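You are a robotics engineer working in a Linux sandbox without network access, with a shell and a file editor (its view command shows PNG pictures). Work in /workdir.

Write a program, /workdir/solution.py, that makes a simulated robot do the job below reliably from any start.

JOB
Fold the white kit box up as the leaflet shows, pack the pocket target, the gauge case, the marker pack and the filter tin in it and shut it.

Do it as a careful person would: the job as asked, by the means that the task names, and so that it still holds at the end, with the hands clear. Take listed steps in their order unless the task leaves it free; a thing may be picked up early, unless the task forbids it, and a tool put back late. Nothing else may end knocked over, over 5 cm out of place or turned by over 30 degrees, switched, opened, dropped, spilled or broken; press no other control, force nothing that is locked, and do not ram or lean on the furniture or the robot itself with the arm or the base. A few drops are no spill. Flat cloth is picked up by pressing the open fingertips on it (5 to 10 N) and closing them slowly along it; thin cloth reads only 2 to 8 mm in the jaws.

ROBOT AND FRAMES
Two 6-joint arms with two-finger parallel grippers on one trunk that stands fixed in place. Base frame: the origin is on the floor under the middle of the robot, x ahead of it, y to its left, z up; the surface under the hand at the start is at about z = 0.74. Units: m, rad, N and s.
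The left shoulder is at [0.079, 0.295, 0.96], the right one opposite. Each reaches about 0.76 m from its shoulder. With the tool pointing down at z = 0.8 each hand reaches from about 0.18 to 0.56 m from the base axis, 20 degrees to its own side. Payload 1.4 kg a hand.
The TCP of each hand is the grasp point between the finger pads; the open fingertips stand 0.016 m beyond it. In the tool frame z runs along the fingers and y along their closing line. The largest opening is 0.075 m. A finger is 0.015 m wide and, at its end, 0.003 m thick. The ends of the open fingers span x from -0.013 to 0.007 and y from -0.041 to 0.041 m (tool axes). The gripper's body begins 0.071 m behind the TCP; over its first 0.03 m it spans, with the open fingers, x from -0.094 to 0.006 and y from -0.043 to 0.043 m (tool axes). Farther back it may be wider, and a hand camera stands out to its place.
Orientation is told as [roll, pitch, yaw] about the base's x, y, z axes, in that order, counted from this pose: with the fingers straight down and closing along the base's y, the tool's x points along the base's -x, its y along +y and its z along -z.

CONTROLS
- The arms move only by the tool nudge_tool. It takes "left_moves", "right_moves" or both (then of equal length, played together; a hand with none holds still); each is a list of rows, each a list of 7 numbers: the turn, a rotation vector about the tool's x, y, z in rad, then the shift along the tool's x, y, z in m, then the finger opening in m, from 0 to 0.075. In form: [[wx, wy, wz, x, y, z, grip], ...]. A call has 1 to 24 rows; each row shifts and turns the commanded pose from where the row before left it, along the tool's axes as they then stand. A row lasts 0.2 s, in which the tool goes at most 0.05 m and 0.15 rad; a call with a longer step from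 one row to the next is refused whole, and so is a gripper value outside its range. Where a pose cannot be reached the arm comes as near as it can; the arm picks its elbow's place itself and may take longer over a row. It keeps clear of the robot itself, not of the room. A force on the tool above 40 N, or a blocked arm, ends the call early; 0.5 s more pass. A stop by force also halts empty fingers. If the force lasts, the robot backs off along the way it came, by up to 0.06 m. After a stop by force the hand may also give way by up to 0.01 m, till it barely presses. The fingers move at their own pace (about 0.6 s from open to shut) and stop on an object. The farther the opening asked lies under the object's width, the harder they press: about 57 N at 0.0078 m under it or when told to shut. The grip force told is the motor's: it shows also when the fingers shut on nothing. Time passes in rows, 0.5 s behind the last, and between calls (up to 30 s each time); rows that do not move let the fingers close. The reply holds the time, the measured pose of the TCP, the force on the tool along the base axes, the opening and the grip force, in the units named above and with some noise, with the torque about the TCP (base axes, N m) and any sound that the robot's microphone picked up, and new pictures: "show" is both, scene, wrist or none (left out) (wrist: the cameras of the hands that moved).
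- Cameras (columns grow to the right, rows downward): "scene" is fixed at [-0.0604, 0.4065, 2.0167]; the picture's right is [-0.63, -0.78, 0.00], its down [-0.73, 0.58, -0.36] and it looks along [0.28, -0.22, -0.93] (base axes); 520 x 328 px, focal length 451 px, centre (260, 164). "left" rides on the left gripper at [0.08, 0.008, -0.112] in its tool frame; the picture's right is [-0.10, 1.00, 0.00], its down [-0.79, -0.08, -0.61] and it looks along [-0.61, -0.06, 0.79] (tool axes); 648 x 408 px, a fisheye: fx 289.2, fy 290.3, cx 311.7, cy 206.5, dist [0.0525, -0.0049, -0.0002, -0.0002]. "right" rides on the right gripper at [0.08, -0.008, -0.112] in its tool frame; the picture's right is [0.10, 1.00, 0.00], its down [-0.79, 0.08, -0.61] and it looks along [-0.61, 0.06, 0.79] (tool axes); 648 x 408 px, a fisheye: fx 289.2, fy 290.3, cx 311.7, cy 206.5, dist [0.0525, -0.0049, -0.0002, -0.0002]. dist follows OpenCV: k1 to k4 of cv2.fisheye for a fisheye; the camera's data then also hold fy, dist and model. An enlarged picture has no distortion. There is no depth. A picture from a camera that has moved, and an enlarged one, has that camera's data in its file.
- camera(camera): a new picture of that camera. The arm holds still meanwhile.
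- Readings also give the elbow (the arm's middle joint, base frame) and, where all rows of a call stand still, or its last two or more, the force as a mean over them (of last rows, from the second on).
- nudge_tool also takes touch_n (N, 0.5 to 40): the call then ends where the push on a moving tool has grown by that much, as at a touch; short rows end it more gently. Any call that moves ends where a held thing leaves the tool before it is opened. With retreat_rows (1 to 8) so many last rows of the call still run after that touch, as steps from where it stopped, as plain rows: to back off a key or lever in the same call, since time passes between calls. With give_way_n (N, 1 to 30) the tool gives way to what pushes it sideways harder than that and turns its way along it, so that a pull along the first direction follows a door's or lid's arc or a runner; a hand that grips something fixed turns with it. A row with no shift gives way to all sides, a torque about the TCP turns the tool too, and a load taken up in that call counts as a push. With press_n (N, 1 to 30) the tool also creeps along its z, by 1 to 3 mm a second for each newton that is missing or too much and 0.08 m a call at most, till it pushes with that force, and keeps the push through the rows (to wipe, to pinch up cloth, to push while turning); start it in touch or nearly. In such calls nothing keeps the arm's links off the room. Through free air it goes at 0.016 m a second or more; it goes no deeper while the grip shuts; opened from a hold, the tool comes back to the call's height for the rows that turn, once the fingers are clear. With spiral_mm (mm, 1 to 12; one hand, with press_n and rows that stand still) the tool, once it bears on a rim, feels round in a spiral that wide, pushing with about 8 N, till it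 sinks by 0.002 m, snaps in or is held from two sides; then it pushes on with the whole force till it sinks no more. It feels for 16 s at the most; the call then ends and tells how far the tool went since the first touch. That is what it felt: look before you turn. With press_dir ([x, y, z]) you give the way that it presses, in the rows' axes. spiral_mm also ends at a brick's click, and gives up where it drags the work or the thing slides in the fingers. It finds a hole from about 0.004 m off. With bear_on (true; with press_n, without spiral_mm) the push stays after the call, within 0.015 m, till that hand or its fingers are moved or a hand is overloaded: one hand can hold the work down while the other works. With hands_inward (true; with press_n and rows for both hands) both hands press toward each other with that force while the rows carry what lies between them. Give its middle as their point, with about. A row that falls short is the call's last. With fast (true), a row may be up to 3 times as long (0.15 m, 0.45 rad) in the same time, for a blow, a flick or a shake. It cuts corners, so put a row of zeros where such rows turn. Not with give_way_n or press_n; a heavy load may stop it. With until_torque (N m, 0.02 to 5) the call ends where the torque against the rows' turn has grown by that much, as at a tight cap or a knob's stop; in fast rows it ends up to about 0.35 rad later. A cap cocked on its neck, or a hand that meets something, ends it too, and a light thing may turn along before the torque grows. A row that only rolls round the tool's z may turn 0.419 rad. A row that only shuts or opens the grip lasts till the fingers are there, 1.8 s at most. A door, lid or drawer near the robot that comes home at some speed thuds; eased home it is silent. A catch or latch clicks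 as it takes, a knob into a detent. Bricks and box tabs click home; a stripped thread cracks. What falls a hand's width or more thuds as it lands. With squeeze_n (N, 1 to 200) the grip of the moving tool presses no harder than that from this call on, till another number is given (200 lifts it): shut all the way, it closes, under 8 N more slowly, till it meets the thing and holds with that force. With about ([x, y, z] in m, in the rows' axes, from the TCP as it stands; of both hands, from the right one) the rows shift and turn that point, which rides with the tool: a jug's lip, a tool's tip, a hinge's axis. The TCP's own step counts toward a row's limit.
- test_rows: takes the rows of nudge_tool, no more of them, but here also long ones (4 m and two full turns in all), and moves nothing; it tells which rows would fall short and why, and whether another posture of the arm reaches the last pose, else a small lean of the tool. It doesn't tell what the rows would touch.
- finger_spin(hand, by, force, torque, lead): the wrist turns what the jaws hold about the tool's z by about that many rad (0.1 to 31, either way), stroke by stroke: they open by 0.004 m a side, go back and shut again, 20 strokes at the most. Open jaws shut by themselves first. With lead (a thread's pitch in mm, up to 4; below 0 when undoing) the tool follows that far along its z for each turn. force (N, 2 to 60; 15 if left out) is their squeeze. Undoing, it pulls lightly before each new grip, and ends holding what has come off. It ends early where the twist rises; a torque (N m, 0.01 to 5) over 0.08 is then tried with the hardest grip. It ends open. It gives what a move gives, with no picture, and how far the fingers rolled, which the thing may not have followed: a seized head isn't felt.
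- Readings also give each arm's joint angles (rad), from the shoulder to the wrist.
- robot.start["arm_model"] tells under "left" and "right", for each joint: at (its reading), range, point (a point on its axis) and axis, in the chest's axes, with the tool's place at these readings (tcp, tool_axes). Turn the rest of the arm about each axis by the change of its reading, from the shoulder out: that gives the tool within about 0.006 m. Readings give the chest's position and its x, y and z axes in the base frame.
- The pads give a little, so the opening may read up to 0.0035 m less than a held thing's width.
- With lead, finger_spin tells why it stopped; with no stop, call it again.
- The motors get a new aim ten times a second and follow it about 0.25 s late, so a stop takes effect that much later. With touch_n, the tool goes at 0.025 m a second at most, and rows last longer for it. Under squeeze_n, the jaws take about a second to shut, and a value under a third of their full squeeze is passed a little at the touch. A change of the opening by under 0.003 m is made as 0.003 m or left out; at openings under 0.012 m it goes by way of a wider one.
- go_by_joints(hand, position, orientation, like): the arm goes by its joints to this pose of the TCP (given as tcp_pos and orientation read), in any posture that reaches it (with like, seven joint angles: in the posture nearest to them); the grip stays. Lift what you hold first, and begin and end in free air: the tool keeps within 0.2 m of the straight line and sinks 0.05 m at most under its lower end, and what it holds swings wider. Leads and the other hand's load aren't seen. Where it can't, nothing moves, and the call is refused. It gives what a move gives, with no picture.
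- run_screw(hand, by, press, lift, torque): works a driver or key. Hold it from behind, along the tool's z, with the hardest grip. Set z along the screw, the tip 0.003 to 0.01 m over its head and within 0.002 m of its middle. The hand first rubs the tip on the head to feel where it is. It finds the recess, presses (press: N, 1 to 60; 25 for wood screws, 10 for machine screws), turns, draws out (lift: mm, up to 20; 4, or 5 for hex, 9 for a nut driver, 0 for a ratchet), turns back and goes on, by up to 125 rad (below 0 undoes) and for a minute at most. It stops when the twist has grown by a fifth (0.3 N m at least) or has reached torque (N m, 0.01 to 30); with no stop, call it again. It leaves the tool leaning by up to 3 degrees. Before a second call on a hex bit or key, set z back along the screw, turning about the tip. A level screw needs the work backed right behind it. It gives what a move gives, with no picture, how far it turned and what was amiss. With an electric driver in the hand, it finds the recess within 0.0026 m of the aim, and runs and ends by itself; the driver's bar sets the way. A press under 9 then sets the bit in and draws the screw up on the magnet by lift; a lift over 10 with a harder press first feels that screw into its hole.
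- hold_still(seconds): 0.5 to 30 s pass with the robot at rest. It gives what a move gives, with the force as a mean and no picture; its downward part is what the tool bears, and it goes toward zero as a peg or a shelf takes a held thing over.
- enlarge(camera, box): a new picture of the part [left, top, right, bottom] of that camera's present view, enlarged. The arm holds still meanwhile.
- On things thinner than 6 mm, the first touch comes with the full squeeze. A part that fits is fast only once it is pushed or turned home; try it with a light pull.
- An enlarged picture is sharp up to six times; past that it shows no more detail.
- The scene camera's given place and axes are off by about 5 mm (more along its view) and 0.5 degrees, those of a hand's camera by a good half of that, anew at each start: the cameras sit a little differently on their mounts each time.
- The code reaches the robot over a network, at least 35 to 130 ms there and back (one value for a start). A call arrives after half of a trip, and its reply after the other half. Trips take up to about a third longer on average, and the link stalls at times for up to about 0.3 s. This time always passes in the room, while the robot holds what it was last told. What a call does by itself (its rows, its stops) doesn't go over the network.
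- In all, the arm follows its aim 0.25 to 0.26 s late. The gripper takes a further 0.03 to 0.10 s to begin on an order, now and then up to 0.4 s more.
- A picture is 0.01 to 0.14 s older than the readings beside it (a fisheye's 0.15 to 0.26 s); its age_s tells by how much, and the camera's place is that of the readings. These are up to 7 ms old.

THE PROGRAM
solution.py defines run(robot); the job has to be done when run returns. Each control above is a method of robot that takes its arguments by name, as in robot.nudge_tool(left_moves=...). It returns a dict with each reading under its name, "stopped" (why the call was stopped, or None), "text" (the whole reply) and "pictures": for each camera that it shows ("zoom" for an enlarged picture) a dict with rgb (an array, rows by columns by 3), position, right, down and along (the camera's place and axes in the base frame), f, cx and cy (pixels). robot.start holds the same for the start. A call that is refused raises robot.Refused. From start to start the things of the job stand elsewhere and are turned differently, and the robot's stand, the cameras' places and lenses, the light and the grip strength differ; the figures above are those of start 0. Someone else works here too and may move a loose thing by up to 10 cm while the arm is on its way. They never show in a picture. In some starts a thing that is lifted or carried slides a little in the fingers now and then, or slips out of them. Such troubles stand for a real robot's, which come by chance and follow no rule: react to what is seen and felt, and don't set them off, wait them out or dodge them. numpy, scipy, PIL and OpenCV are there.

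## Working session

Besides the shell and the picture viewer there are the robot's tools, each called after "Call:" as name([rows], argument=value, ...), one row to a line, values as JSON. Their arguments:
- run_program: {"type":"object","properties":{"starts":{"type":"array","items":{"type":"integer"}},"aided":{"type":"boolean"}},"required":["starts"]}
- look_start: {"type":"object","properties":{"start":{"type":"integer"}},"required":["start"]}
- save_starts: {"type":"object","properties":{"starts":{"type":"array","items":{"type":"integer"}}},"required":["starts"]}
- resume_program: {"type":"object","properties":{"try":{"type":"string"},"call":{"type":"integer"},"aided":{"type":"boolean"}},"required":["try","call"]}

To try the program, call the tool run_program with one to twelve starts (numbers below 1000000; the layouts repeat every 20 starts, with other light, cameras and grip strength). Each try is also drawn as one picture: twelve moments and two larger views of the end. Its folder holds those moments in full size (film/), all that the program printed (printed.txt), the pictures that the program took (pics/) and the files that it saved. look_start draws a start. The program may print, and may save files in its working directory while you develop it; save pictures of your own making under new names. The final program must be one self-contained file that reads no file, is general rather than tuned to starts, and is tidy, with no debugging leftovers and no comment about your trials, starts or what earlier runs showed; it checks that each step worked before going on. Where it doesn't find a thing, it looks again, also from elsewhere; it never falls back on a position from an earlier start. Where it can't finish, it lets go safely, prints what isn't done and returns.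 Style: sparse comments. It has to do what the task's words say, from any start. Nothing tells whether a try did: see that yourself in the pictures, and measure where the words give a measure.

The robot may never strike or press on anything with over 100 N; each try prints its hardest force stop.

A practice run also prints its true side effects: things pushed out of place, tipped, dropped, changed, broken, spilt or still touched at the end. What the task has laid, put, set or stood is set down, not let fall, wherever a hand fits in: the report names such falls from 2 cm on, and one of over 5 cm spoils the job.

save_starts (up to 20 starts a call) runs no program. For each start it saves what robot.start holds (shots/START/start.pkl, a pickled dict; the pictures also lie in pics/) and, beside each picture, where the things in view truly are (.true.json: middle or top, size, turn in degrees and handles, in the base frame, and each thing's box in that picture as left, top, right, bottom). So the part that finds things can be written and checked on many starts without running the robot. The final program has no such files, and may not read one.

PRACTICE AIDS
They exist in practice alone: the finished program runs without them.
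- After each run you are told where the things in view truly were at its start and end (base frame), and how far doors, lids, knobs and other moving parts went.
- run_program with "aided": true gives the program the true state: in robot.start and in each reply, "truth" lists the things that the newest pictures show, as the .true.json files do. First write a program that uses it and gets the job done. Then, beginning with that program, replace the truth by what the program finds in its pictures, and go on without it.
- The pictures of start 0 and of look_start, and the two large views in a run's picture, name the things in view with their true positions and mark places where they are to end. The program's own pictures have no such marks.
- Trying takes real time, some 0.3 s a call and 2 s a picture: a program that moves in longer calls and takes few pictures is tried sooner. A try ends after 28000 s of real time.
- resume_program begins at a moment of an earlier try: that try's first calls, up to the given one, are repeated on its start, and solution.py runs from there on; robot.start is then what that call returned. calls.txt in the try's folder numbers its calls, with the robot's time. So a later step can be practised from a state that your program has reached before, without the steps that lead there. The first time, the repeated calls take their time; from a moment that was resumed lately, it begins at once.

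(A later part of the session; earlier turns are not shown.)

```bash
cd /workdir/dev; cat arm.py track.py dbg.py e3.py y9.py last.sh
```

```text
CAL_SIG=np.r_[[.05]*6,[.004,.006,.012,.02],[.003],[.003]*3,[.006]*3,[.012]*2,[.015,.015,.008]]
LINK_MASS=np.array([1.4,1.0,.45,.4,.65])
class Arm:
    """One arm: its readings, its commanded pose, and a model of where the tool truly is."""
    def __init__(s,start,h):
        s.h=h; s.ch=Chain(start,h); s.cal=np.zeros(len(CAL_SIG))
        s.q=np.array(start[h+'_joint angles'])[J6]; s.way=0.
        s.read(start); s.cmd=read_pose(start,h); s.grip=start[h+'_opening']
        pc,Rc=cam_pose(start['pictures'][h]); p,R=s.cmd
        s.mount=(R.T@(pc-p),R.T@Rc)
    def read(s,r):
        if s.h+'_tcp_pos' not in r: return
        q=s.ch.ik(*read_pose(r,s.h),np.array(r[s.h+'_joint angles'])[J6])[0]
        s.way=float(np.clip(s.way+(q[0]-s.q[0])/0.01,-1,1)); s.q=q
        s.force=np.array(r[s.h+'_contact_force']); s.opening=r[s.h+'_opening']
    def load(s,q):
        p,R,P,A=s.ch.fk(q)
        com=np.vstack([(P[1:5]+P[2:6])/2,p+R@[-.044,0,-.1]])
        m=np.cumsum((com*LINK_MASS[:,None])[::-1],0)[::-1]-np.cumsum(LINK_MASS[::-1])[::-1,None]*P[1:]
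        return -9.81*(A[1:5,0]*m[:4,1]-A[1:5,1]*m[:4,0])-[7.5,4.5,.6,0]
    def slip(s,q,cal,way=0.,load=None):
        d=cal[:6].copy(); d[1:5]+=cal[6:10]*(s.load(q) if load is None else load); d[0]+=cal[10]*way
        return d
    def true(s,q=None,cal=None,way=None,load=None):
        q=s.q if q is None else q; cal=s.cal if cal is None else cal
        p,R,_,_=s.ch.fk(q+s.slip(q,cal,s.way if way is None else way,load))
        K=skew([cal[17],cal[18],0]); Q=np.eye(3)+K+K@K/2
        return s.ch.pt[0]+Q@(p-s.ch.pt[0])+cal[19:22],Q@R
    def camera(s,q=None,cal=None,way=None,load=None):
        cal=s.cal if cal is None else cal
        p,R=s.true(q,cal,way,load)
        return p+R@(s.mount[0]+cal[11:14]),R@rv(cal[14:17])@s.mount[1]
    def solve(s,p,R,q=None):
        """Joint readings at which the tool truly has this pose, and how far that falls short."""
        q=s.q if q is None else q
        Q=rv([-s.cal[17],-s.cal[18],0]); p=s.ch.pt[0]+Q@(p-s.ch.pt[0]-s.cal[19:22]); R=Q@R
        d=s.slip(q,s.cal)
        qt,e=s.ch.ik(p,R,q+d,free=True)
        q=qt-s.slip(qt-d,s.cal)
        return q,e+0.2*np.maximum(0,np.maximum(s.ch.lo+.03-q,q-s.ch.hi+.03)).sum()+0.2*max(0,0.42-q[2])
def calibrate(arms,shots,box):
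    """Fit both arms' errors and the blank's pose to camera poses seen on the flat blank."""
    n=len(CAL_SIG); hs=list(arms)
    def res(x):
        out=[x[:2*n]]; b=np.r_[x[-3:-1],TABLE+HALF]; Rb=rv([0,0,x[-1]])
        for h,q,way,load,p,R,W in shots:
            i=hs.index(h)*n
            pc,Rc=arms[h].camera(q,x[i:i+n]*CAL_SIG,way,load)
            out.append(W@np.r_[Rb.T@(pc-b)-p,vr(Rb.T@Rc@R.T)])
        return np.concatenate(out)
    x=np.r_[np.concatenate([arms[h].cal/CAL_SIG for h in hs]),box]
    f=least_squares(res,x,x_scale=np.r_[np.ones(2*n),.02,.02,.05],loss='soft_l1',f_scale=2,max_nfev=12)
    for i,h in enumerate(hs): arms[h].cal=f.x[i*n:i*n+n]*CAL_SIG
    return f.x[-3:],f.fun[2*n:].reshape(-1,6)
HINGES=NAMES[1:]
def _below(n,h):
    return n is not None and (n==h or _below(PANELS[n][0],h))
MOVES=np.array([[_below(n,h) for h in HINGES] for n in NAMES])
def hidden(F,eye,P,own,far=1.0,skip=()):
    """Whether a panel cuts the lines from the eye through the points P, before `far` times their length."""
    out=np.zeros(len(P),bool)
    for k,n in enumerate(NAMES):
        if n in skip: continue
        R,t=F[n]; e=(eye-t)@R; Q=(P-t)@R
        dz=e[2]-Q[:,2]; s=(e[2]-np.sign(e[2])*HALF)/np.where(np.abs(dz)<1e-9,1e-9,dz)
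        m=(s>0)&(s<far)&(own!=k)
        if m.any(): out[m]|=inside(POLY[n],e[:2]+s[m,None]*(Q[m,:2]-e[:2]))
    return out
class View:
    def __init__(s,c):
        s.c={k:v for k,v in c.items() if k!='rgb'}
        rgb=cv2.GaussianBlur(c['rgb'].astype('f4'),(0,0),0.8)
        s.red=rgb[...,0]; s.white=np.percentile(s.red,90)
        dark=(rgb[...,1]<0.36*s.white).astype('u1')
        s.dark=cv2.dilate(cv2.morphologyEx(dark,cv2.MORPH_OPEN,np.ones((11,11))),np.ones((5,5)))
def model_edges(ang,eye):
    F=frames(ang); k=EDGES[:,0].astype(int)
    R=np.array([F[n][0] for n in NAMES]); t=np.array([F[n][1] for n in NAMES])
    face=np.sign(((eye-t)*R[:,:,2]).sum(1))
    P=t[k]+np.einsum('nij,nj->ni',R[k],np.c_[EDGES[:,1:3],face[k]*HALF])
    T=np.einsum('nij,nj->ni',R[k][:,:,:2],EDGES[:,3:5])
    N=np.einsum('nij,nj->ni',R[k][:,:,:2],np.c_[EDGES[:,4],-EDGES[:,3]])
    V=eye-P; V/=np.linalg.norm(V,axis=1)[:,None]
    ok=(EDGES[:,5]<0)&(np.abs((V*R[k][:,:,2]).sum(1))>0.15)&~hidden(F,eye,P,k,0.995)
    on_card=hidden(F,eye,P+N*MM,k,9.)
    ok&=~on_card|((V*N).sum(1)>0.15)
    return F,P[ok],T[ok],N[ok],k[ok]
def track(view,p,R,cov,ang,sig,ranges):
    """Fit the camera's pose in the box frame, and the creases named in sig, to the card's edges."""
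    c=view.c; H,W=view.red.shape; free=list(sig); ang=dict(ang); col=[HINGES.index(n) for n in free]
    prior=np.zeros((6+len(free),)*2); prior[:6,:6]=np.linalg.inv(cov)
    prior[6:,6:]=np.diag([np.radians(sig[n])**-2 for n in free])
    x=np.zeros(len(prior)); out=None
    for rg in ranges:
        F,P,T,N,k=model_edges(ang,p)
        uv=project(c,(P-p)@R)
        ok=(uv[:,0]>3)&(uv[:,0]<W-4)&(uv[:,1]>3)&(uv[:,1]<H-4)
        P,T,N,k,uv=P[ok],T[ok],N[ok],k[ok],uv[ok]
        if len(P)<12: return None
        G=np.stack([project(c,(P+d*1e-5-p)@R)-uv for d in np.eye(3)],-1)/1e-5
        t=np.einsum('nij,nj->ni',G,T); n=np.c_[t[:,1],-t[:,0]]; n/=np.linalg.norm(n,axis=1)[:,None]+1e-12
        n*=np.sign((np.einsum('nij,nj->ni',G,N)*n).sum(1))[:,None]
        s=np.arange(-rg-2,rg+2.01,.5); Q=uv[:,None]+s[None,:,None]*n[:,None]
        I=map_coordinates(view.red,[Q[...,1],Q[...,0]],order=1,mode='nearest')
        D=map_coordinates(view.dark,[Q[...,1],Q[...,0]],order=0,mode='nearest')
        g=(I[:,:-4]-I[:,4:])*(D[:,2:-2]==0); s=s[2:-2]
        j=np.argmax(g*np.exp(-.5*(s/rg)**2),1).clip(1,len(s)-2); i=np.arange(len(j))
        a,b,d=g[i,j-1],g[i,j],g[i,j+1]
        off=s[j]+.25*np.clip((a-d)/np.minimum(a-2*b+d,-1e-6),-1,1)+.37
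        seen=D[:,D.shape[1]//2]==0
        ok=(b>0.1*view.white)&(a>0)&(d>0)
        if ok.sum()<12: return None
        g=np.einsum('ni,nij->nj',n,G)
        J=[-g,-np.cross(P-p,g)]
        for h,m in zip(free,col):
            par,pt,ax,_=PANELS[h]; Rp,tp=F[par]
            J.append(((np.cross(Rp@[ax[0],ax[1],0],P-tp-Rp@[pt[0]*MM,pt[1]*MM,0])*g).sum(1)*MOVES[k,m])[:,None])
        J=np.hstack(J); dx=np.zeros(len(x)); sg=max(rg/5,.6)
        for _ in range(5):
            r=off-J@dx; w=ok/(1+(r/sg)**2)**(1 if rg>5 else 2)/sg**2/3
            A=J.T@(J*w[:,None]); dx=np.linalg.solve(A+prior,J.T@(w*off)-prior@x)
        x+=dx; p=p+dx[:3]; R=rv(dx[3:6])@R
        for h,d in zip(free,dx[6:]): ang[h]=ang.get(h,0.)+np.degrees(d)
        good=ok&(np.abs(off-J@dx)<1.2)
        post=np.linalg.inv(A+prior)
        out=dict(p=p,R=R,ang=ang,cov=post[:6,:6],sig=dict(zip(free,np.degrees(np.sqrt(np.diag(post)[6:])))),
                 good=int(good.sum()),seen=int(seen.sum()),
                 hits={n:(int(good[k==i].sum()),int(seen[k==i].sum())) for i,n in enumerate(NAMES)})
    return out
import pickle
LOG=[]
class Spy:
    def __init__(s,robot):
        s._r=robot; s.start=robot.start; s.Refused=robot.Refused; s.n=0; s.job=None
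        LOG.append(dict(tag='start',r=robot.start))
    def __getattr__(s,name):
        def f(**k):
            r=getattr(s._r,name)(**k); s.n+=1
            LOG.append(dict(tag=name,k=k,r=r,n=s.n))
            return r
        return f
def note(tag,**k):
    LOG.append(dict(tag='note',what=tag,**k))
def say(*a):
    t=' '.join(str(np.round(x,1)) if isinstance(x,(np.ndarray,float)) else str(x) for x in a)
    LOG.append(dict(tag='say',t=t))
def dump():
    for e in LOG:
        if 'r' in e:
            e['r']=dict(e['r']); e['r']['pictures']={h:{**c,'rgb':cv2.imencode('.jpg',c['rgb'],[cv2.IMWRITE_JPEG_QUALITY,97])[1]} for h,c in e['r'].get('pictures',{}).items()}
    pickle.dump(LOG,open('log.pkl','wb'))
    open('say.txt','w').write('\n'.join(e['t'] for e in LOG if e['tag']=='say')+'\n')
SHORT={'right side':'sideR','left side':'sideL','right front ear':'fearR','left front ear':'fearL','right back ear':'bearR','left back ear':'bearL','front wall':'front','wall top':'top','inner wall':'inner','back wall':'back','lid':'lid','lid flap':'flap','right lid wing':'wingR','left lid wing':'wingL'}
def true_angles(r):
    return {SHORT[t['name'][14:]]:t['now'] for t in r.get('truth',[]) if t['name'][14:] in SHORT and 'now' in t}
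def true_box(r):
    b=[t for t in r.get('truth',[]) if t['name']=='white kit box']
    return (b[0]['centre'],b[0]['yaw'],b[0]['tilt']) if b else None
def ang(s): return ' '.join(f'{k}={v:.1f}' for k,v in true_angles(s.last).items() if abs(v-s.shown.get(k,0))>.7 and not s.shown.__setitem__(k,v))
def bx(s):
    b=true_box(s.last); return '' if b is None else f'box {b[0]} {b[1]} {b[2]}'
def stf(s,h,tag='',w=None):
    t,R=s.tip(h); c,Rc=s.aim(h); a=s.arms[h]; o=oc=np.zeros(3)
    if w is not None: sg=np.sign((s.RB()@w)@R[:,1]); o=R[:,1]*sg*a.opening/2; oc=Rc[:,1]*sg*a.opening/2
    I=lambda v:'['+' '.join(f'{x:.0f}' for x in v)+']'
    say(tag,'tip',I(s.B(t+o)),'aim',I(s.B(c+oc)),'F',I(s.RB().T@s.felt(h)),'rot',I(np.degrees(s.RB().T@vr(R@Rc.T))),ang(s),(s.last['stopped'] or '')[:60],'SHORT'*('out of reach' in s.last['text']))
class Exp(Job):
    def shot(s,h,wide):
        a=s.arms[h]; c=s.last['pictures'][h]; pc,Rc=a.camera(); Rb=s.RB(); b=np.r_[s.box[:2],TABLE+HALF]
        f=track(View(c),Rb.T@(pc-b),Rb.T@Rc,np.diag([.02**2]*3+[.06**2]*3),{},{},(40,40,25,15,8,4,3) if wide else (15,8,4,3))
        if f is None or f['good']<80: say('no fit'); return
        s.shots.append((h,a.q,a.way,a.load(a.q),f['p'],f['R'],np.linalg.inv(np.linalg.cholesky(f['cov']+np.diag([.0005**2]*3+[.0015**2]*3)))))
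        s.box,_=calibrate(s.arms,s.shots,s.box)
    def calib(s):
        b=true_box(s.robot.start); s.box=np.r_[b[0][:2],np.radians(b[1]%360)]; s.shots=[]; b0=s.box.copy(); s.ang={}; s.shown={}
        for h,other in (('left','right'),('right','left')):
            a=s.arms[h]; o=s.arms[other]
            s.swing(other,np.r_[.3,o.ch.pt[0,1]*1.4,.95],R0)
            for k,(X,Y,Z,pit,rol,spin) in enumerate([(0,-30,130,0,0,0),(60,-60,60,0,0,-80),(-60,-20,60,-20,0,-70),(60,-100,70,0,20,80),(-40,-110,60,-15,-20,70),(0,60,70,-30,0,0),(-40,-120,60,-10,15,0)]):
                if h=='right': Y+=170+max(0,s.box[1]-.17)*800
                p=s.W(X,Y,Z); d=p-a.ch.pt[0]
                R=rz(np.degrees(np.arctan2(d[1],d[0])))@ry(pit)@rx(rol)@rz(spin)@R0
                if s.reach(h,p,R)[1]>.002: say('skip',h,k); continue
                s.swing(h,p,R,grip=.075*(k%2==0),rest=1,show='wrist'); s.shot(h,k<2)
            p,R=s.tip(h); s.line(h,[(p+UP*.08,R)])
        s.boff=s.box-b0; say('boff',s.boff*1e3)
    def look(s):
        b=true_box(s.last)
        if b: s.box=np.r_[b[0][:2],np.radians(b[1]%360)]+s.boff
        s.ang.update(true_angles(s.last)); s.ang['roll']=s.ang.get('top',0)+s.ang.get('inner',0)
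    def peek(s,size=0.2,at=(0,0,30)):
        c=s.scene; pc,Rc=cam_pose(c); d=Rc.T@(s.W(*at)-pc); u,v=project(c,d); w=size*c['f']/d[2]
        r=s.call('enlarge',camera='scene',box=[int(max(0,u-w)),int(max(0,v-w*.63)),int(min(520,u+w)),int(min(328,v+w*.63))])
    def save(s,name):
        d={k:v for k,v in s.__dict__.items() if k not in('robot','last','arms')}
        d['arms']={h:{k:v for k,v in a.__dict__.items() if k!='ch'} for h,a in s.arms.items()}
        d['chs']={h:a.ch.__dict__ for h,a in s.arms.items()}; d['n']=s.robot.n
        pickle.dump(d,open(f'state_{name}.pkl','wb')); say('saved',name,'at call',s.robot.n)
def run(robot):
    import base64,traceback
    np.set_printoptions(suppress=True)
    spy=Spy(robot)
    if STATE:
        d=pickle.loads(base64.b64decode(STATE)); s=Exp.__new__(Exp); s.robot=spy; s.last=robot.start; spy.n=d.pop('n'); arms=d.pop('arms'); chs=d.pop('chs'); s.__dict__.update(d); s.arms={}
        for h in arms:
            a=s.arms[h]=Arm.__new__(Arm); a.__dict__.update(arms[h]); a.ch=Chain.__new__(Chain); a.ch.__dict__.update(chs[h]); a.push=wrench(a.push)
    else:
        s=Exp(spy); s.scene={k:v for k,v in robot.start['pictures']['scene'].items() if k!='rgb'}
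    try:
        if not STATE: s.calib(); s.save('cal')
        main(s)
    except Exception: say(traceback.format_exc()[-500:])
    dump()
def main(s):
    h='left'; s.look(); say(s.ang,bx(s))
    for g in (('sideL',(-139,-10)),('sideR',(139,-10))):
        s.crush(h,*g,s.D(1,0)); s.look()
    s.save('sides')
    s.swing('left',np.r_[.25,.55,.95],R0); s.peek()
#!/bin/bash
date +%T; d=$(ls -d /workdir/runs/* | tail -1); cat $d/say.txt; cd /workdir/dev; python3 show.py - "${1:-n>0}" ${2:-0.6} ${3:-5} 2>&1 | tail -1
```

View /workdir/pics/leaf.png

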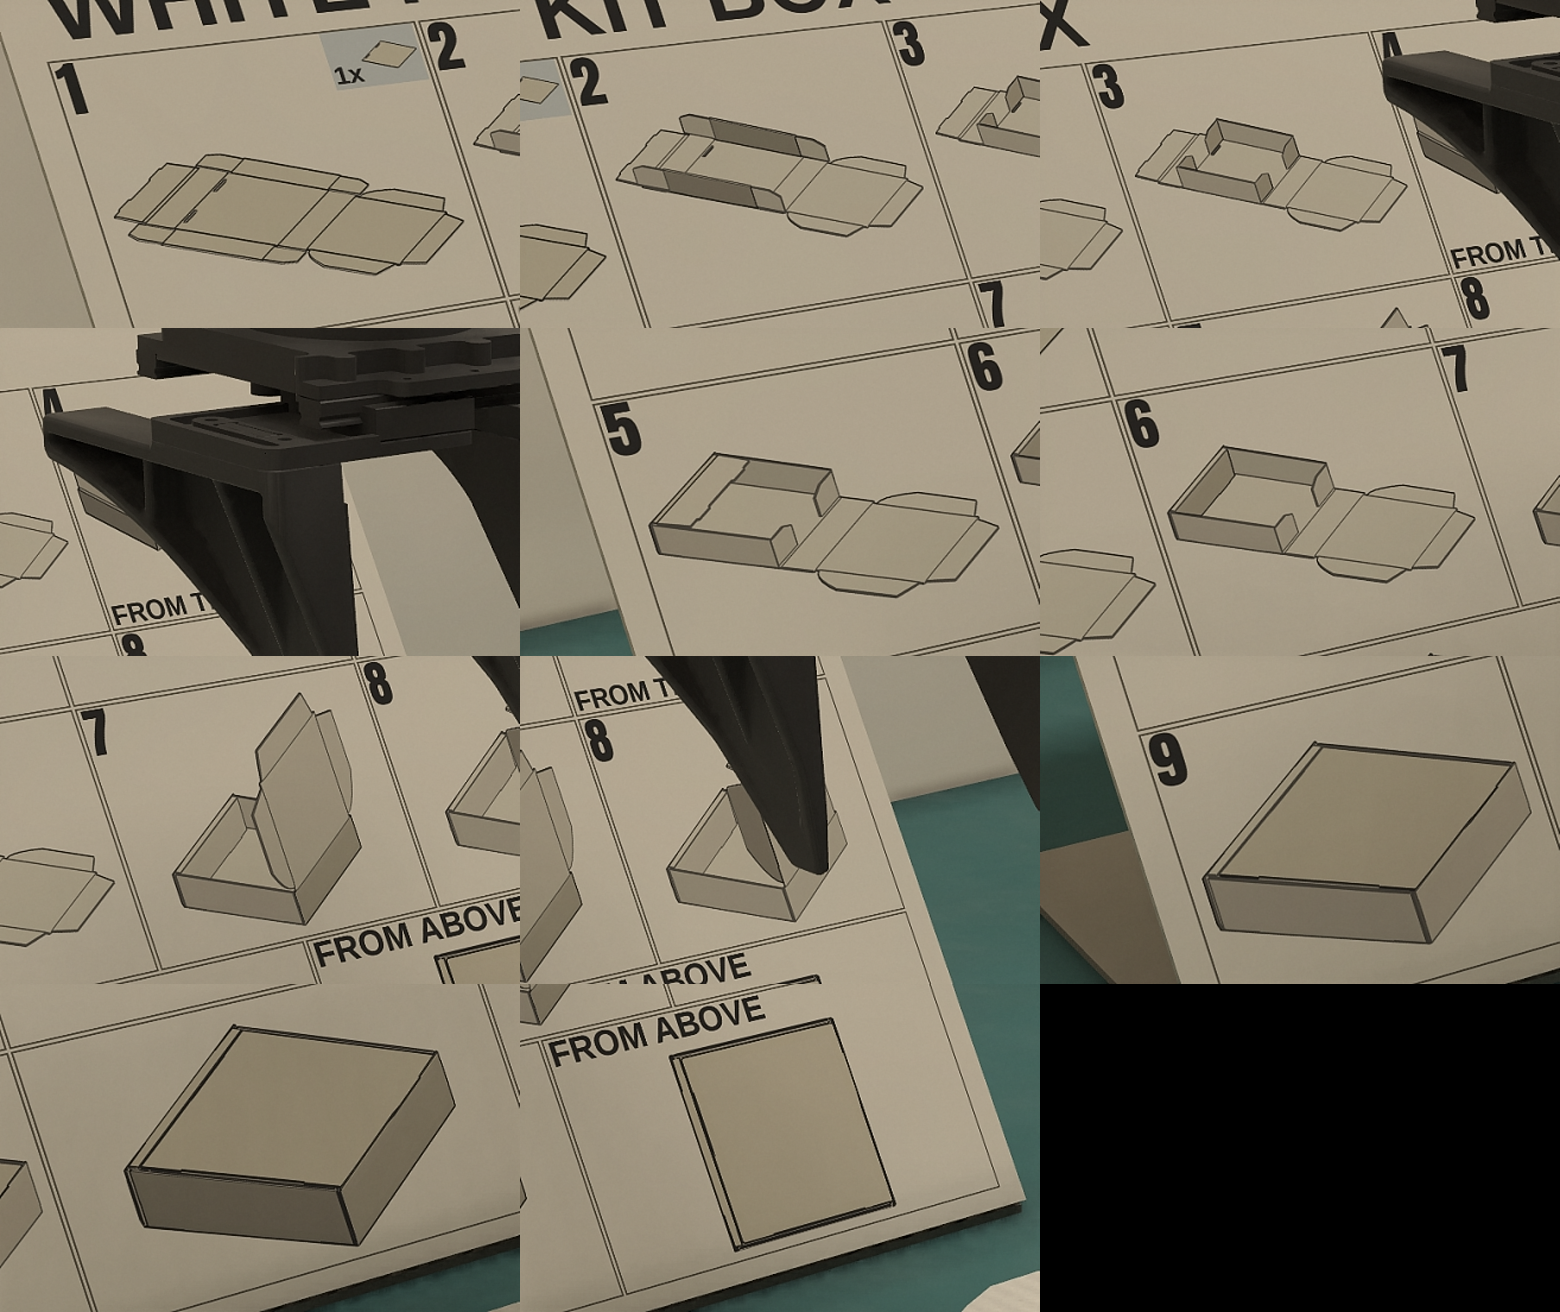

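```bash
cd /workdir/dev; cat y3.py y4.py y5.py y6.py y7.py y8.py; cat ../runs/062_start13/say.txt; cat ../runs/058*/say.txt; cat ../runs/057*/say.txt
```

```text
def lever(s,h,name,at,cam,a,P,sq,Na,steps,pitch=0):
    o,ax,out,up=s.crease(name,at); L=(s.W(*at,1.5)-o)@out; A=o-out*a+up*HALF
    def pose(th,op=None,g=0.,press=P,M=0.,dz=0.,N=Na):
        t=np.radians(th); E=o+L*(out*np.cos(t)+up*np.sin(t))-up*HALF; pi=pitch*min(1,th/10)
        w=unit(E-A); d=np.linalg.norm(E-A) if op is None else op; R=tool(np.cross(w,ax)*np.sign(-np.cross(w,ax)[2]),cam)@ry(pi)
        c=A+w*d/2+UP*dz; F=-UP*press-out*N
        return c+UP*.006*abs(np.sin(np.radians(pi))),R,g,np.r_[F,np.cross(A-c,F)*min(th/4,1)+ax*M]
    op=min(.075,L+a+.008)
    p,R=pose(0,op,dz=.04)[:2]
    s.swing(h,p+UP*.05,R,grip=op); s.line(h,[(p,R)])
    s.line(h,[pose(0,op,op,0,dz=.004,N=0),pose(0,op,op,3,N=0),pose(0,op,op,P,N=0)],squeeze_n=sq)
    s.line(h,[pose(0,N=0)],grip=0,rest=6); out_=[]; o0=s.arms[h].opening
    for th in steps:
        s.line(h,[pose(th,M=.3*min(1,th/19))],turn=.06)
        t,R=s.tip(h); w=R[:,1]*np.sign(R[:,1]@out)*s.arms[h].opening/2; an=true_angles(s.last).get(name,0); f=t+w
        out_.append(f"{an:.0f}|{s.B(f)[2]-L/MM*np.sin(np.radians(an)):.1f}|{(t-w-o)@out/MM:.1f}|{s.arms[h].opening/MM:.1f}|{s.last[h+'_grasp_force']:.0f}")
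        if s.arms[h].opening<o0-.015: break
    say(name,a*1e3,P,sq,Na,pitch,*out_)
    s.line(h,[pose(max(1,th-19),press=P*.6,g=.075,N=0)],turn=.06,grip=.075)
    q=pose(max(1,th-19),op,g=.075,press=3,N=0); s.line(h,[q],grip=.075,rest=2)
    s.line(h,[(q[0]+UP*.08,q[1])]); s.look(); say('   ',s.ang.get(name),bx(s))
def T(s,*a,**k):
    try: lever(s,*a,**k)
    except Fault as e: say(s.robot.n,str(e)[-90:]); s.rise(a[0]); s.look()
D=(0,8,16,22,28,34,42)
def main(s):
    s.swing('right',np.r_[.3,-.4,.95],R0); s.swing('left',np.r_[.3,.5,.95],R0); s.call('camera',camera='scene')
    T(s,'left','sideL',(-139,-10),s.D(0,-1),.019,20,16,6,D)
    T(s,'left','sideR',(139,-10),s.D(0,-1),.019,20,20,8,D)
    T(s,'left','inner',(0,-187),s.D(1,0),.004,20,16,6,D,pitch=-25)
    s.swing('left',np.r_[.3,.5,.9],R0); s.call('camera',camera='scene')
    T(s,'right','flap',(0,335.8),s.D(1,0),.02,20,16,6,D)
    T(s,'right','wingR',(126.4,220),s.D(0,1),.02,20,16,6,D,pitch=25)
    T(s,'right','wingL',(-126.4,250),s.D(0,1),.02,20,20,10,D)
def main(s):
    s.swing('right',np.r_[.3,-.3,.95],R0); s.swing('left',np.r_[.3,.5,.95],R0); s.call('camera',camera='scene')
    for name,sg in (('sideL',-1),('sideR',1)):
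        for k in range(5):
            now=s.ang.get(name,0)
            if now>14: break
            try: s.lever('left',name,(sg*139,-10),s.D(0,-1),*((30,16,.003) if now<4 else (28,17,.015)))
            except Fault as e: say(s.robot.n,str(e)[-120:]); s.rise('left')
            s.look(); say('   ',s.ang[name],bx(s))
        try: s.overfold('left',name,(sg*139,-10),s.D(0,-1),40 if sg<0 else 30,175)
        except Fault as e: say(s.robot.n,str(e)[-120:]); s.rise('left')
        s.look(); say(s.ang[name],bx(s)); s.save(name)
def main(s):
    h='left'; name='sideR'; cam=s.D(0,-1); a=s.arms[h]
    s.look(); c=s.crease(name,(91.5+14,-10))
    P=lambda deg,g,F=ZERO,more=0:(c.o+c.way(deg)*(c.r+more),tool(-c.way(deg),cam),g,F)
    s.swing(h,*P(70,0,more=.05)[:2],grip=.075); s.line(h,[P(70,.075)])
    s.line(h,[P(70,0,-UP*2)],grip=0,rest=4)
    s.line(h,[P(t,0,np.r_[-UP*2,c.ax*.3]) for t in (80,90,105)],step=.006,turn=.08); stf(s,h,'bent')
    for k in range(5): s.call('hold_still',seconds=30)
    s.line(h,[P(u,0) for u in (95,80,70)],turn=.08)
    s.line(h,[P(70,.075)],grip=.075,rest=2); s.line(h,[P(70,.075,more=.06)],step=.03); stf(s,h,'off')
    s.call('hold_still',seconds=30); stf(s,h,'later')
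    for k in range(2):
        s.look(); c=s.crease(name,(139,-10)); A=c.o-c.out*.036+UP*HALF; phi=27
        def pose(A,phi,d,F=np.zeros(3),dz=0.):
            mid=A+c.way(phi)*d/2
            return mid+UP*dz,tool(-c.way(phi+90),cam),d,np.r_[F,np.cross(A-mid,F)]
        p,R=pose(A,phi,.075)[:2]
        s.swing(h,p-R[:,2]*.06,R,grip=.075); s.line(h,[pose(A,phi,.075,dz=.004)],rest=1); s.line(h,[pose(A,phi,.075,-UP*2)]*2+[pose(A,phi,.075,-UP*12)]); stf(s,h,'down')
        for d in (.06,.045,.032,.022):
            s.line(h,[pose(A,phi,d,-UP*14)],step=.003,rest=1); stf(s,h,f'{d} {a.opening:.3f}')
        O=A+c.way(phi)*.022
        def outer(O,phi,d,F):
            mid=O-c.way(phi)*d/2
            return mid,tool(-c.way(phi+90),cam),d,np.r_[F,np.cross(O-mid,F)]
        s.line(h,[outer(O,10,.022,-UP*14)],turn=.08); stf(s,h,'up')
        s.line(h,[outer(O,0,.0,-UP*14)],turn=.08,step=.003); stf(s,h,'shut')
        O=c.o-c.out*.025+UP*.004
        s.line(h,[outer(O,0,.0,-UP*20)],step=.004,rest=2); stf(s,h,'flat')
        if k: s.call('hold_still',seconds=30)
        s.line(h,[outer(O,0,0,-UP*8),(c.o+c.way(140)*.035,R@R.T@tool(-UP,cam)),(c.o+c.way(120)*.065,tool(-UP,cam))],step=.008); stf(s,h,'off'); say(bx(s))
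        s.line(h,[(c.o+UP*.09,tool(-UP,cam))]); stf(s,h,'off')
def main(s):
    s.swing('right',np.r_[.3,-.3,.95],R0); s.swing('left',np.r_[.3,.5,.95],R0); s.call('camera',camera='scene')
    for name,at,cam in (('sideL',(-139,-10),(0,-1)),('sideR',(139,-10),(0,-1)),('inner',(0,-187.1),(1,0)),('wingR',(126.4,190),(0,1))):
        for k in range(2):
            now=s.ang.get(name,0)
            if now>14: break
            try: s.lever('left',name,at,s.D(*cam),last=32 if name[-1]=='R' else 40,parts=3 if k else 1,**(dict(inset=.015,slide=.009,last2=0) if 0 else {}))
            except Fault as e: say(s.robot.n,str(e)[-120:]); s.rise('left')
            s.look(); say('   ',s.ang.get(name),ang(s),bx(s))
    s.save('lev')
def main(s):
    s.look(); h='left'; g=('sideR',(139,-20))
    r=s.take(h,*g,s.D(0,1)); s.slide(h,(.357,.55,np.pi)); s.look(); say(bx(s))
    s.overfold(h,*g,s.D(0,1),r,150); s.slide(h,(.385,.32,np.pi)); s.let_go(h); s.look(); say(bx(s))
    s.hold('right',0,316)
    for name in ('fearL','fearR','bearR','bearL'):
        s.ear('left',name); s.look()
    s.save('ears')
    s.swing('left',np.r_[.25,.55,.95],R0); s.peek()
def main(s):
    h='left'; s.swing(h,np.r_[.25,.62,.95],R0); s.call('camera',camera='scene'); s.look()
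    for k in range(3):
        if s.ang['roll']>16: break
        s.lever(h,'roll',(15,-187.1),s.D(1,0),last=48); s.look(); say(s.ang['roll'],ang(s),bx(s))
    s.save('roll')
    s.raise_front(h); s.look(); say(s.ang); s.save('front')
    s.swing(h,np.r_[.25,.62,.95],R0); s.peek()
{'sideL': 79.1, 'fearL': -1.0, 'bearL': -1.0, 'front': 0.1, 'back': 0.0, 'top': -1.1, 'inner': 7.0, 'sideR': 80.5, 'fearR': -1.1, 'bearR': -1.1, 'wingR': 0.2, 'flap': 0.0, 'roll': 5.9} box [0.361, 0.32, 0.742] 178.0 0
resync left [-0.2 -0.6  2.6] [ 0.5 -0.  -0.4]
at tip [-100 -8 51] aim [-100 -10 52] F [-0 -0 1] rot [0 -0 0]   
on tip [-100 -9 50] aim [-98 -10 49] F [1 -0 -6] rot [0 0 -0] sideL=78.2  
over box [0.361, 0.32, 0.741] 178.0 0 tip [-54 -8 34] aim [-56 -10 33] F [-0 -0 -12] rot [0 -0 -0] sideL=140.0 fearL=-7.2 bearL=-7.3  
V 20 139 [-1.  -0.5 14.2] tip [-51 -8 30] aim [-56 -10 33] F [-0 -0 -17] rot [0 -1 -0] sideL=144.9 fearL=-18.3 bearL=-18.6  
V 26 145 [-0.3  0.3 19.9] tip [-48 -8 26] aim [-53 -10 29] F [-0 -0 -23] rot [0 -1 -0] sideL=150.3 fearL=-33.3 bearL=-33.7  
V 30 151 [ 0.8 -0.3 25.7] tip [-44 -8 16] aim [-51 -10 25] F [0 0 -26] rot [0 -2 -0] sideL=162.3 fearL=-73.8 bearL=-74.0  
V 30 164 [ 1.  -0.4 31.8] tip [-41 -8 13] aim [-47 -10 16] F [0 0 -31] rot [0 -2 -0] sideL=163.4 fearL=-78.8 bearL=-78.8  
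V 30 167 [ 1.1 -1.5 32.2] tip [-39 -8 11] aim [-46 -10 13] F [0 0 -32] rot [0 -2 -0]   
off box [0.361, 0.32, 0.741] 178.0 0 tip [-88 -7 87] aim [-90 -10 89] F [-0 -1 1] rot [1 -0 0] sideL=97.3 fearL=-44.1 bearL=-44.2  
at tip [99 -9 52] aim [99 -10 53] F [0 -0 1] rot [-0 0 -0]   
on tip [100 -9 49] aim [97 -10 49] F [-1 -0 -5] rot [-0 -0 -0] sideR=79.3  
over box [0.361, 0.321, 0.741] 178.0 0 tip [53 -10 33] aim [56 -10 33] F [0 -0 -10] rot [0 1 0] sideR=141.1 fearR=-8.6 bearR=-8.7  
V 20 141 [-0.7  0.2 16.3] tip [50 -10 28] aim [55 -10 32] F [0 -0 -16] rot [-0 1 0] sideR=147.6 fearR=-25.0 bearR=-25.3  
V 26 148 [-0.9 -1.2 21.1] tip [47 -10 23] aim [52 -10 28] F [0 -0 -22] rot [-0 1 0] sideR=154.8 fearR=-48.7 bearR=-49.1  
V 30 155 [-2.   0.5 25.4] tip [45 -10 16] aim [49 -10 22] F [0 -0 -25] rot [-0 1 0] sideR=163.0 fearR=-78.8 bearR=-78.8  
V 30 164 [-2.3 -0.6 29.8] tip [46 -10 14] aim [47 -10 16] F [-0 -0 -28] rot [0 0 0]   
V 30 166 [-3.2 -0.9 32. ] tip [46 -10 13] aim [46 -10 14] F [0 -0 -30] rot [0 0 -0]   
off box [0.361, 0.321, 0.741] 178.0 0 tip [91 -9 90] aim [90 -10 89] F [-0 -0 -1] rot [0 -0 -0] sideR=97.6 fearR=-44.5 bearR=-44.6  
saved sides at call 118
at 65.0 tip [17 -171 21] aim [15 -170 19] F [-0 0 -0] rot [-0 -0 -0]   
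   loose 4 6
in 0.0086 8.1 tip [16 -167 21] aim [15 -169 15] F [-0 -1 -4] rot [0 -0 0] inner=36.6 top=2.4  
up 0.0021 tip [15 -139 37] aim [15 -139 36] F [0 -1 -4] rot [-0 -0 1] inner=80.5 top=9.0  
front 0 box [0.355, 0.317, 0.742] 179.0 0 tip [14 -130 36] aim [15 -133 39] F [1 3 -1] rot [-0 0 0] inner=91.5  
front 15 box [0.355, 0.317, 0.741] 179.0 0 tip [15 -119 41] aim [15 -122 50] F [1 6 1] rot [-0 0 0] inner=97.2 top=10.0 front=8.6  
front 35 box [0.356, 0.317, 0.747] 179.0 3 tip [15 -106 53] aim [15 -105 60] F [1 8 0] rot [-1 0 -0] inner=104.9 front=14.9 top=10.9  
front 60 box [0.356, 0.317, 0.741] 179.0 0 tip [15 -84 62] aim [15 -82 69] F [1 7 -1] rot [-0 0 -0] inner=86.0 top=8.2 front=52.5 fearL=76.3 sideL=74.9  
front 88 box [0.356, 0.317, 0.741] 179.0 0 tip [15 -59 70] aim [15 -58 74] F [1 5 -3] rot [-1 0 -0] inner=63.8 top=4.6 front=80.4 fearR=87.2 fearL=86.6 sideR=78.9  
off tip [16 -116 122] aim [15 -117 127] F [0 1 2] rot [-1 -0 -0] inner=53.1 top=1.3 front=40.9 fearR=83.6 fearL=76.3  
{'sideL': 76.9, 'fearL': 76.3, 'bearL': 81.7, 'front': 40.9, 'back': -0.0, 'top': 1.3, 'inner': 53.1, 'sideR': 78.9, 'fearR': 83.6, 'bearR': 82.7, 'wingR': 0.4, 'flap': -0.0, 'roll': 54.4, 'lid': -0.0, 'wingL': 0.1}
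saved front at call 161
resync left [ 0.4 -0.8  4.2] [-0.2 -1.9 -1.8]
at tip [-0 -161 68] aim [0 -161 68] F [-0 -0 1] rot [-0 0 -0]   
roll (48.9, 62.4) tip [2 -110 79] aim [0 -112 80] F [-0 0 1] rot [0 -0 0] inner=62.4 front=50.8  
roll (70, 66.4) tip [1 -80 76] aim [0 -80 82] F [-0 1 -0] rot [0 -0 0] inner=71.5 top=3.9 front=68.9 fearL=82.7  
roll (86, 76.4) tip [-0 -59 64] aim [0 -55 71] F [0 1 -3] rot [-1 0 -0] top=5.9 inner=81.1 front=84.5 fearR=88.2 fearL=95.4  
roll (88, 90) tip [0 -54 58] aim [0 -50 61] F [-0 -1 -7] rot [-1 0 -0] inner=83.0 front=91.2 fearR=94.0 fearL=105.1 sideL=77.6  
roll (88, 110) tip [0 -54 55] aim [0 -50 48] F [0 -3 -17] rot [-0 -0 0] top=7.0 inner=86.3 sideL=79.3  
roll (88, 130) tip [1 -55 53] aim [0 -54 36] F [-0 -5 -20] rot [0 1 0] top=7.9 inner=87.9 fearL=105.9 sideL=80.4  
roll (88, 145) tip [0 -55 51] aim [0 -58 27] F [-0 -7 -22] rot [1 0 0] inner=90.8 sideR=79.7 sideL=81.6  
saved down at call 171
clamp 0.0304 0.3 False box [0.356, 0.317, 0.741] 179.0 0 tip [1 -76 39] aim [0 -83 26] F [0 -2 -18] rot [2 -0 0] top=15.5 inner=109.2 fearR=90.9 fearL=90.8 sideR=82.7 sideL=84.9  
clamp 0.0229 13.3 False box [0.356, 0.317, 0.741] 179.0 0 tip [1 -78 37] aim [0 -83 25] F [-0 -1 -15] rot [1 -0 0] top=16.6 inner=118.4 front=89.7 fearR=89.6 fearL=89.7 sideR=84.2  
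clamp 0.0166 21.6 False box [0.356, 0.317, 0.741] 179.0 0 tip [1 -81 37] aim [0 -83 24] F [-0 -1 -15] rot [1 -0 0] top=25.9 inner=122.6 sideR=85.8 sideL=85.9  
clamp 0.0114 45.2 False box [0.356, 0.317, 0.741] 179.0 0 tip [1 -83 36] aim [0 -83 23] F [-0 -1 -15] rot [0 -0 0] top=37.8 inner=125.5 front=90.5 sideR=86.8 sideL=86.8  
clamp 0.0081 50.4 False box [0.356, 0.317, 0.742] 179.0 0 tip [0 -84 34] aim [0 -83 23] F [-0 -0 -23] rot [-0 -0 0] top=54.6 inner=123.5 sideR=87.5 sideL=87.5  
saved clamp at call 178
off tip [1 -82 70] aim [0 -83 73] F [-0 -0 1] rot [0 -0 -0] inner=72.2 top=24.5 front=59.6 fearR=83.7 fearL=83.2 lid=3.0 sideR=81.4 sideL=81.9  
{'sideL': 81.9, 'fearL': 83.2, 'bearL': 81.7, 'front': 59.6, 'back': -0.0, 'top': 24.5, 'inner': 72.2, 'sideR': 81.4, 'fearR': 83.7, 'bearR': 82.7, 'wingR': 0.4, 'flap': 0.2, 'roll': 96.7, 'lid': 3.0, 'wingL': 0.1}
lever roll 6.1 open 57.5 56.8 33.5 53.5 grip 7.5 0.1 [1.7 2.5 9.7] top=0.3 inner=9.2 front=-0.1 fearL=71.4
9.5 fearL=70.5 box [0.355, 0.321, 0.742] 179.0 0
lever roll 9.5 open 55.4 56.3 42.4 53.2 grip 6.5 11.3 [-1.4  7.2 12. ] inner=35.1 top=10.3 fearL=67.8
27.8 inner=26.9 top=0.9 box [0.355, 0.321, 0.742] 179.0 0
saved roll at call 148
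at 65.0 tip [17 -170 20] aim [15 -170 19] F [-0 0 -0] rot [-0 -0 -0]   
   loose 3 6
in 0.0081 9.1 tip [14 -169 22] aim [15 -169 15] F [0 -0 -5] rot [0 0 0] inner=37.4 top=1.9  
up 0.0021 tip [13 -141 37] aim [15 -139 36] F [0 -1 -4] rot [-1 0 0] inner=81.0 top=8.7  
front 0 box [0.355, 0.317, 0.742] 178.0 0 tip [13 -130 37] aim [15 -133 40] F [1 3 -1] rot [-0 0 -0] inner=91.6  
front 15 box [0.353, 0.299, 0.742] 178.0 0 tip [15 -105 38] aim [15 -122 50] F [1 2 0] rot [3 0 -0] inner=100.1 front=2.6  
front 35 box [0.351, 0.292, 0.743] 178.0 1 tip [17 -88 42] aim [15 -104 61] F [1 2 1] rot [4 0 -1] inner=108.7 front=8.4 top=9.8  
front 60 box [0.352, 0.282, 0.749] 178.0 4 tip [16 -71 50] aim [15 -82 69] F [1 3 1] rot [3 -0 -0] inner=117.7 front=10.0 lid=1.1 fearL=72.0  
front 88 box [0.352, 0.267, 0.753] 179.0 7 tip [18 -53 59] aim [15 -57 74] F [1 5 1] rot [2 -0 0] front=10.9  
off tip [14 -113 121] aim [15 -117 128] F [1 -0 3] rot [0 -0 -1] lid=-0.1 inner=66.3 top=1.2 front=0.2  
{'sideL': 76.9, 'fearL': 72.5, 'bearL': 81.7, 'front': 0.2, 'back': 0.1, 'top': 1.2, 'inner': 66.3, 'sideR': 79.5, 'fearR': 82.9, 'bearR': 82.7, 'wingR': 0.4, 'flap': 0.6, 'roll': 67.5, 'lid': -0.1, 'wingL': 0.1}
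saved front at call 161
resync left [-0.8  1.2  5.7] [-0.1 -2.7 -1.1]
at tip [-1 -191 22] aim [0 -192 24] F [0 0 -0] rot [0 -0 -0]   
roll (8.2, 75.5) tip [1 -145 43] aim [-0 -149 47] F [-0 0 2] rot [1 -0 0] inner=67.4 front=1.4 back=0.8  
roll (70, 79.5) tip [2 -69 71] aim [0 -74 76] F [0 0 0] rot [1 -0 0] inner=66.3 back=-0.0  
roll (86, 89.5) tip [-3 -53 52] aim [0 -52 63] F [1 -1 -1] rot [-1 1 -1]   
roll (88, 90) tip [-3 -66 42] aim [0 -50 61] F [0 0 -0] rot [-4 1 -1]   
roll (88, 110) tip [-4 -73 28] aim [0 -50 48] F [-0 0 -1] rot [-5 1 -1]   
roll (88, 130) tip [-3 -81 17] aim [0 -55 36] F [-0 0 1] rot [-6 1 -0]   
roll (88, 145) tip [-2 -84 13] aim [0 -59 27] F [-0 0 1] rot [-6 1 0]   
saved down at call 171
clamp 0.0302 0.1 False box [0.351, 0.238, 0.742] 178.0 0 tip [0 -88 13] aim [0 -83 26] F [0 1 1] rot [-1 0 0] inner=65.5 front=0.6  
clamp 0.0221 0.8 False box [0.351, 0.238, 0.741] 178.0 0 tip [1 -89 14] aim [0 -83 25] F [-0 1 2] rot [-1 0 0] inner=70.4  
clamp 0.0143 0.9 False box [0.351, 0.238, 0.742] 178.0 0 tip [1 -91 14] aim [0 -83 24] F [-0 2 2] rot [-2 0 0] inner=73.9  
clamp 0.0021 53.4 False box [0.351, 0.238, 0.742] 178.0 0 tip [1 -86 15] aim [0 -83 23] F [-0 1 -1] rot [-0 -0 0] inner=88.4 fearR=82.8  
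clamp 0.0021 54.5 False box [0.351, 0.238, 0.742] 178.0 0 tip [1 -86 14] aim [0 -83 23] F [0 1 -9] rot [-0 0 0]   
saved clamp at call 178
off tip [3 -86 72] aim [0 -83 73] F [-0 0 1] rot [-0 -0 0] inner=66.3  
{'sideL': 76.9, 'fearL': 72.4, 'bearL': 81.7, 'front': 0.0, 'back': -0.0, 'top': 1.0, 'inner': 66.3, 'sideR': 79.5, 'fearR': 82.8, 'bearR': 82.7, 'wingR': 0.4, 'flap': 0.6, 'roll': 67.3, 'lid': 0.0, 'wingL': 0.1}
```

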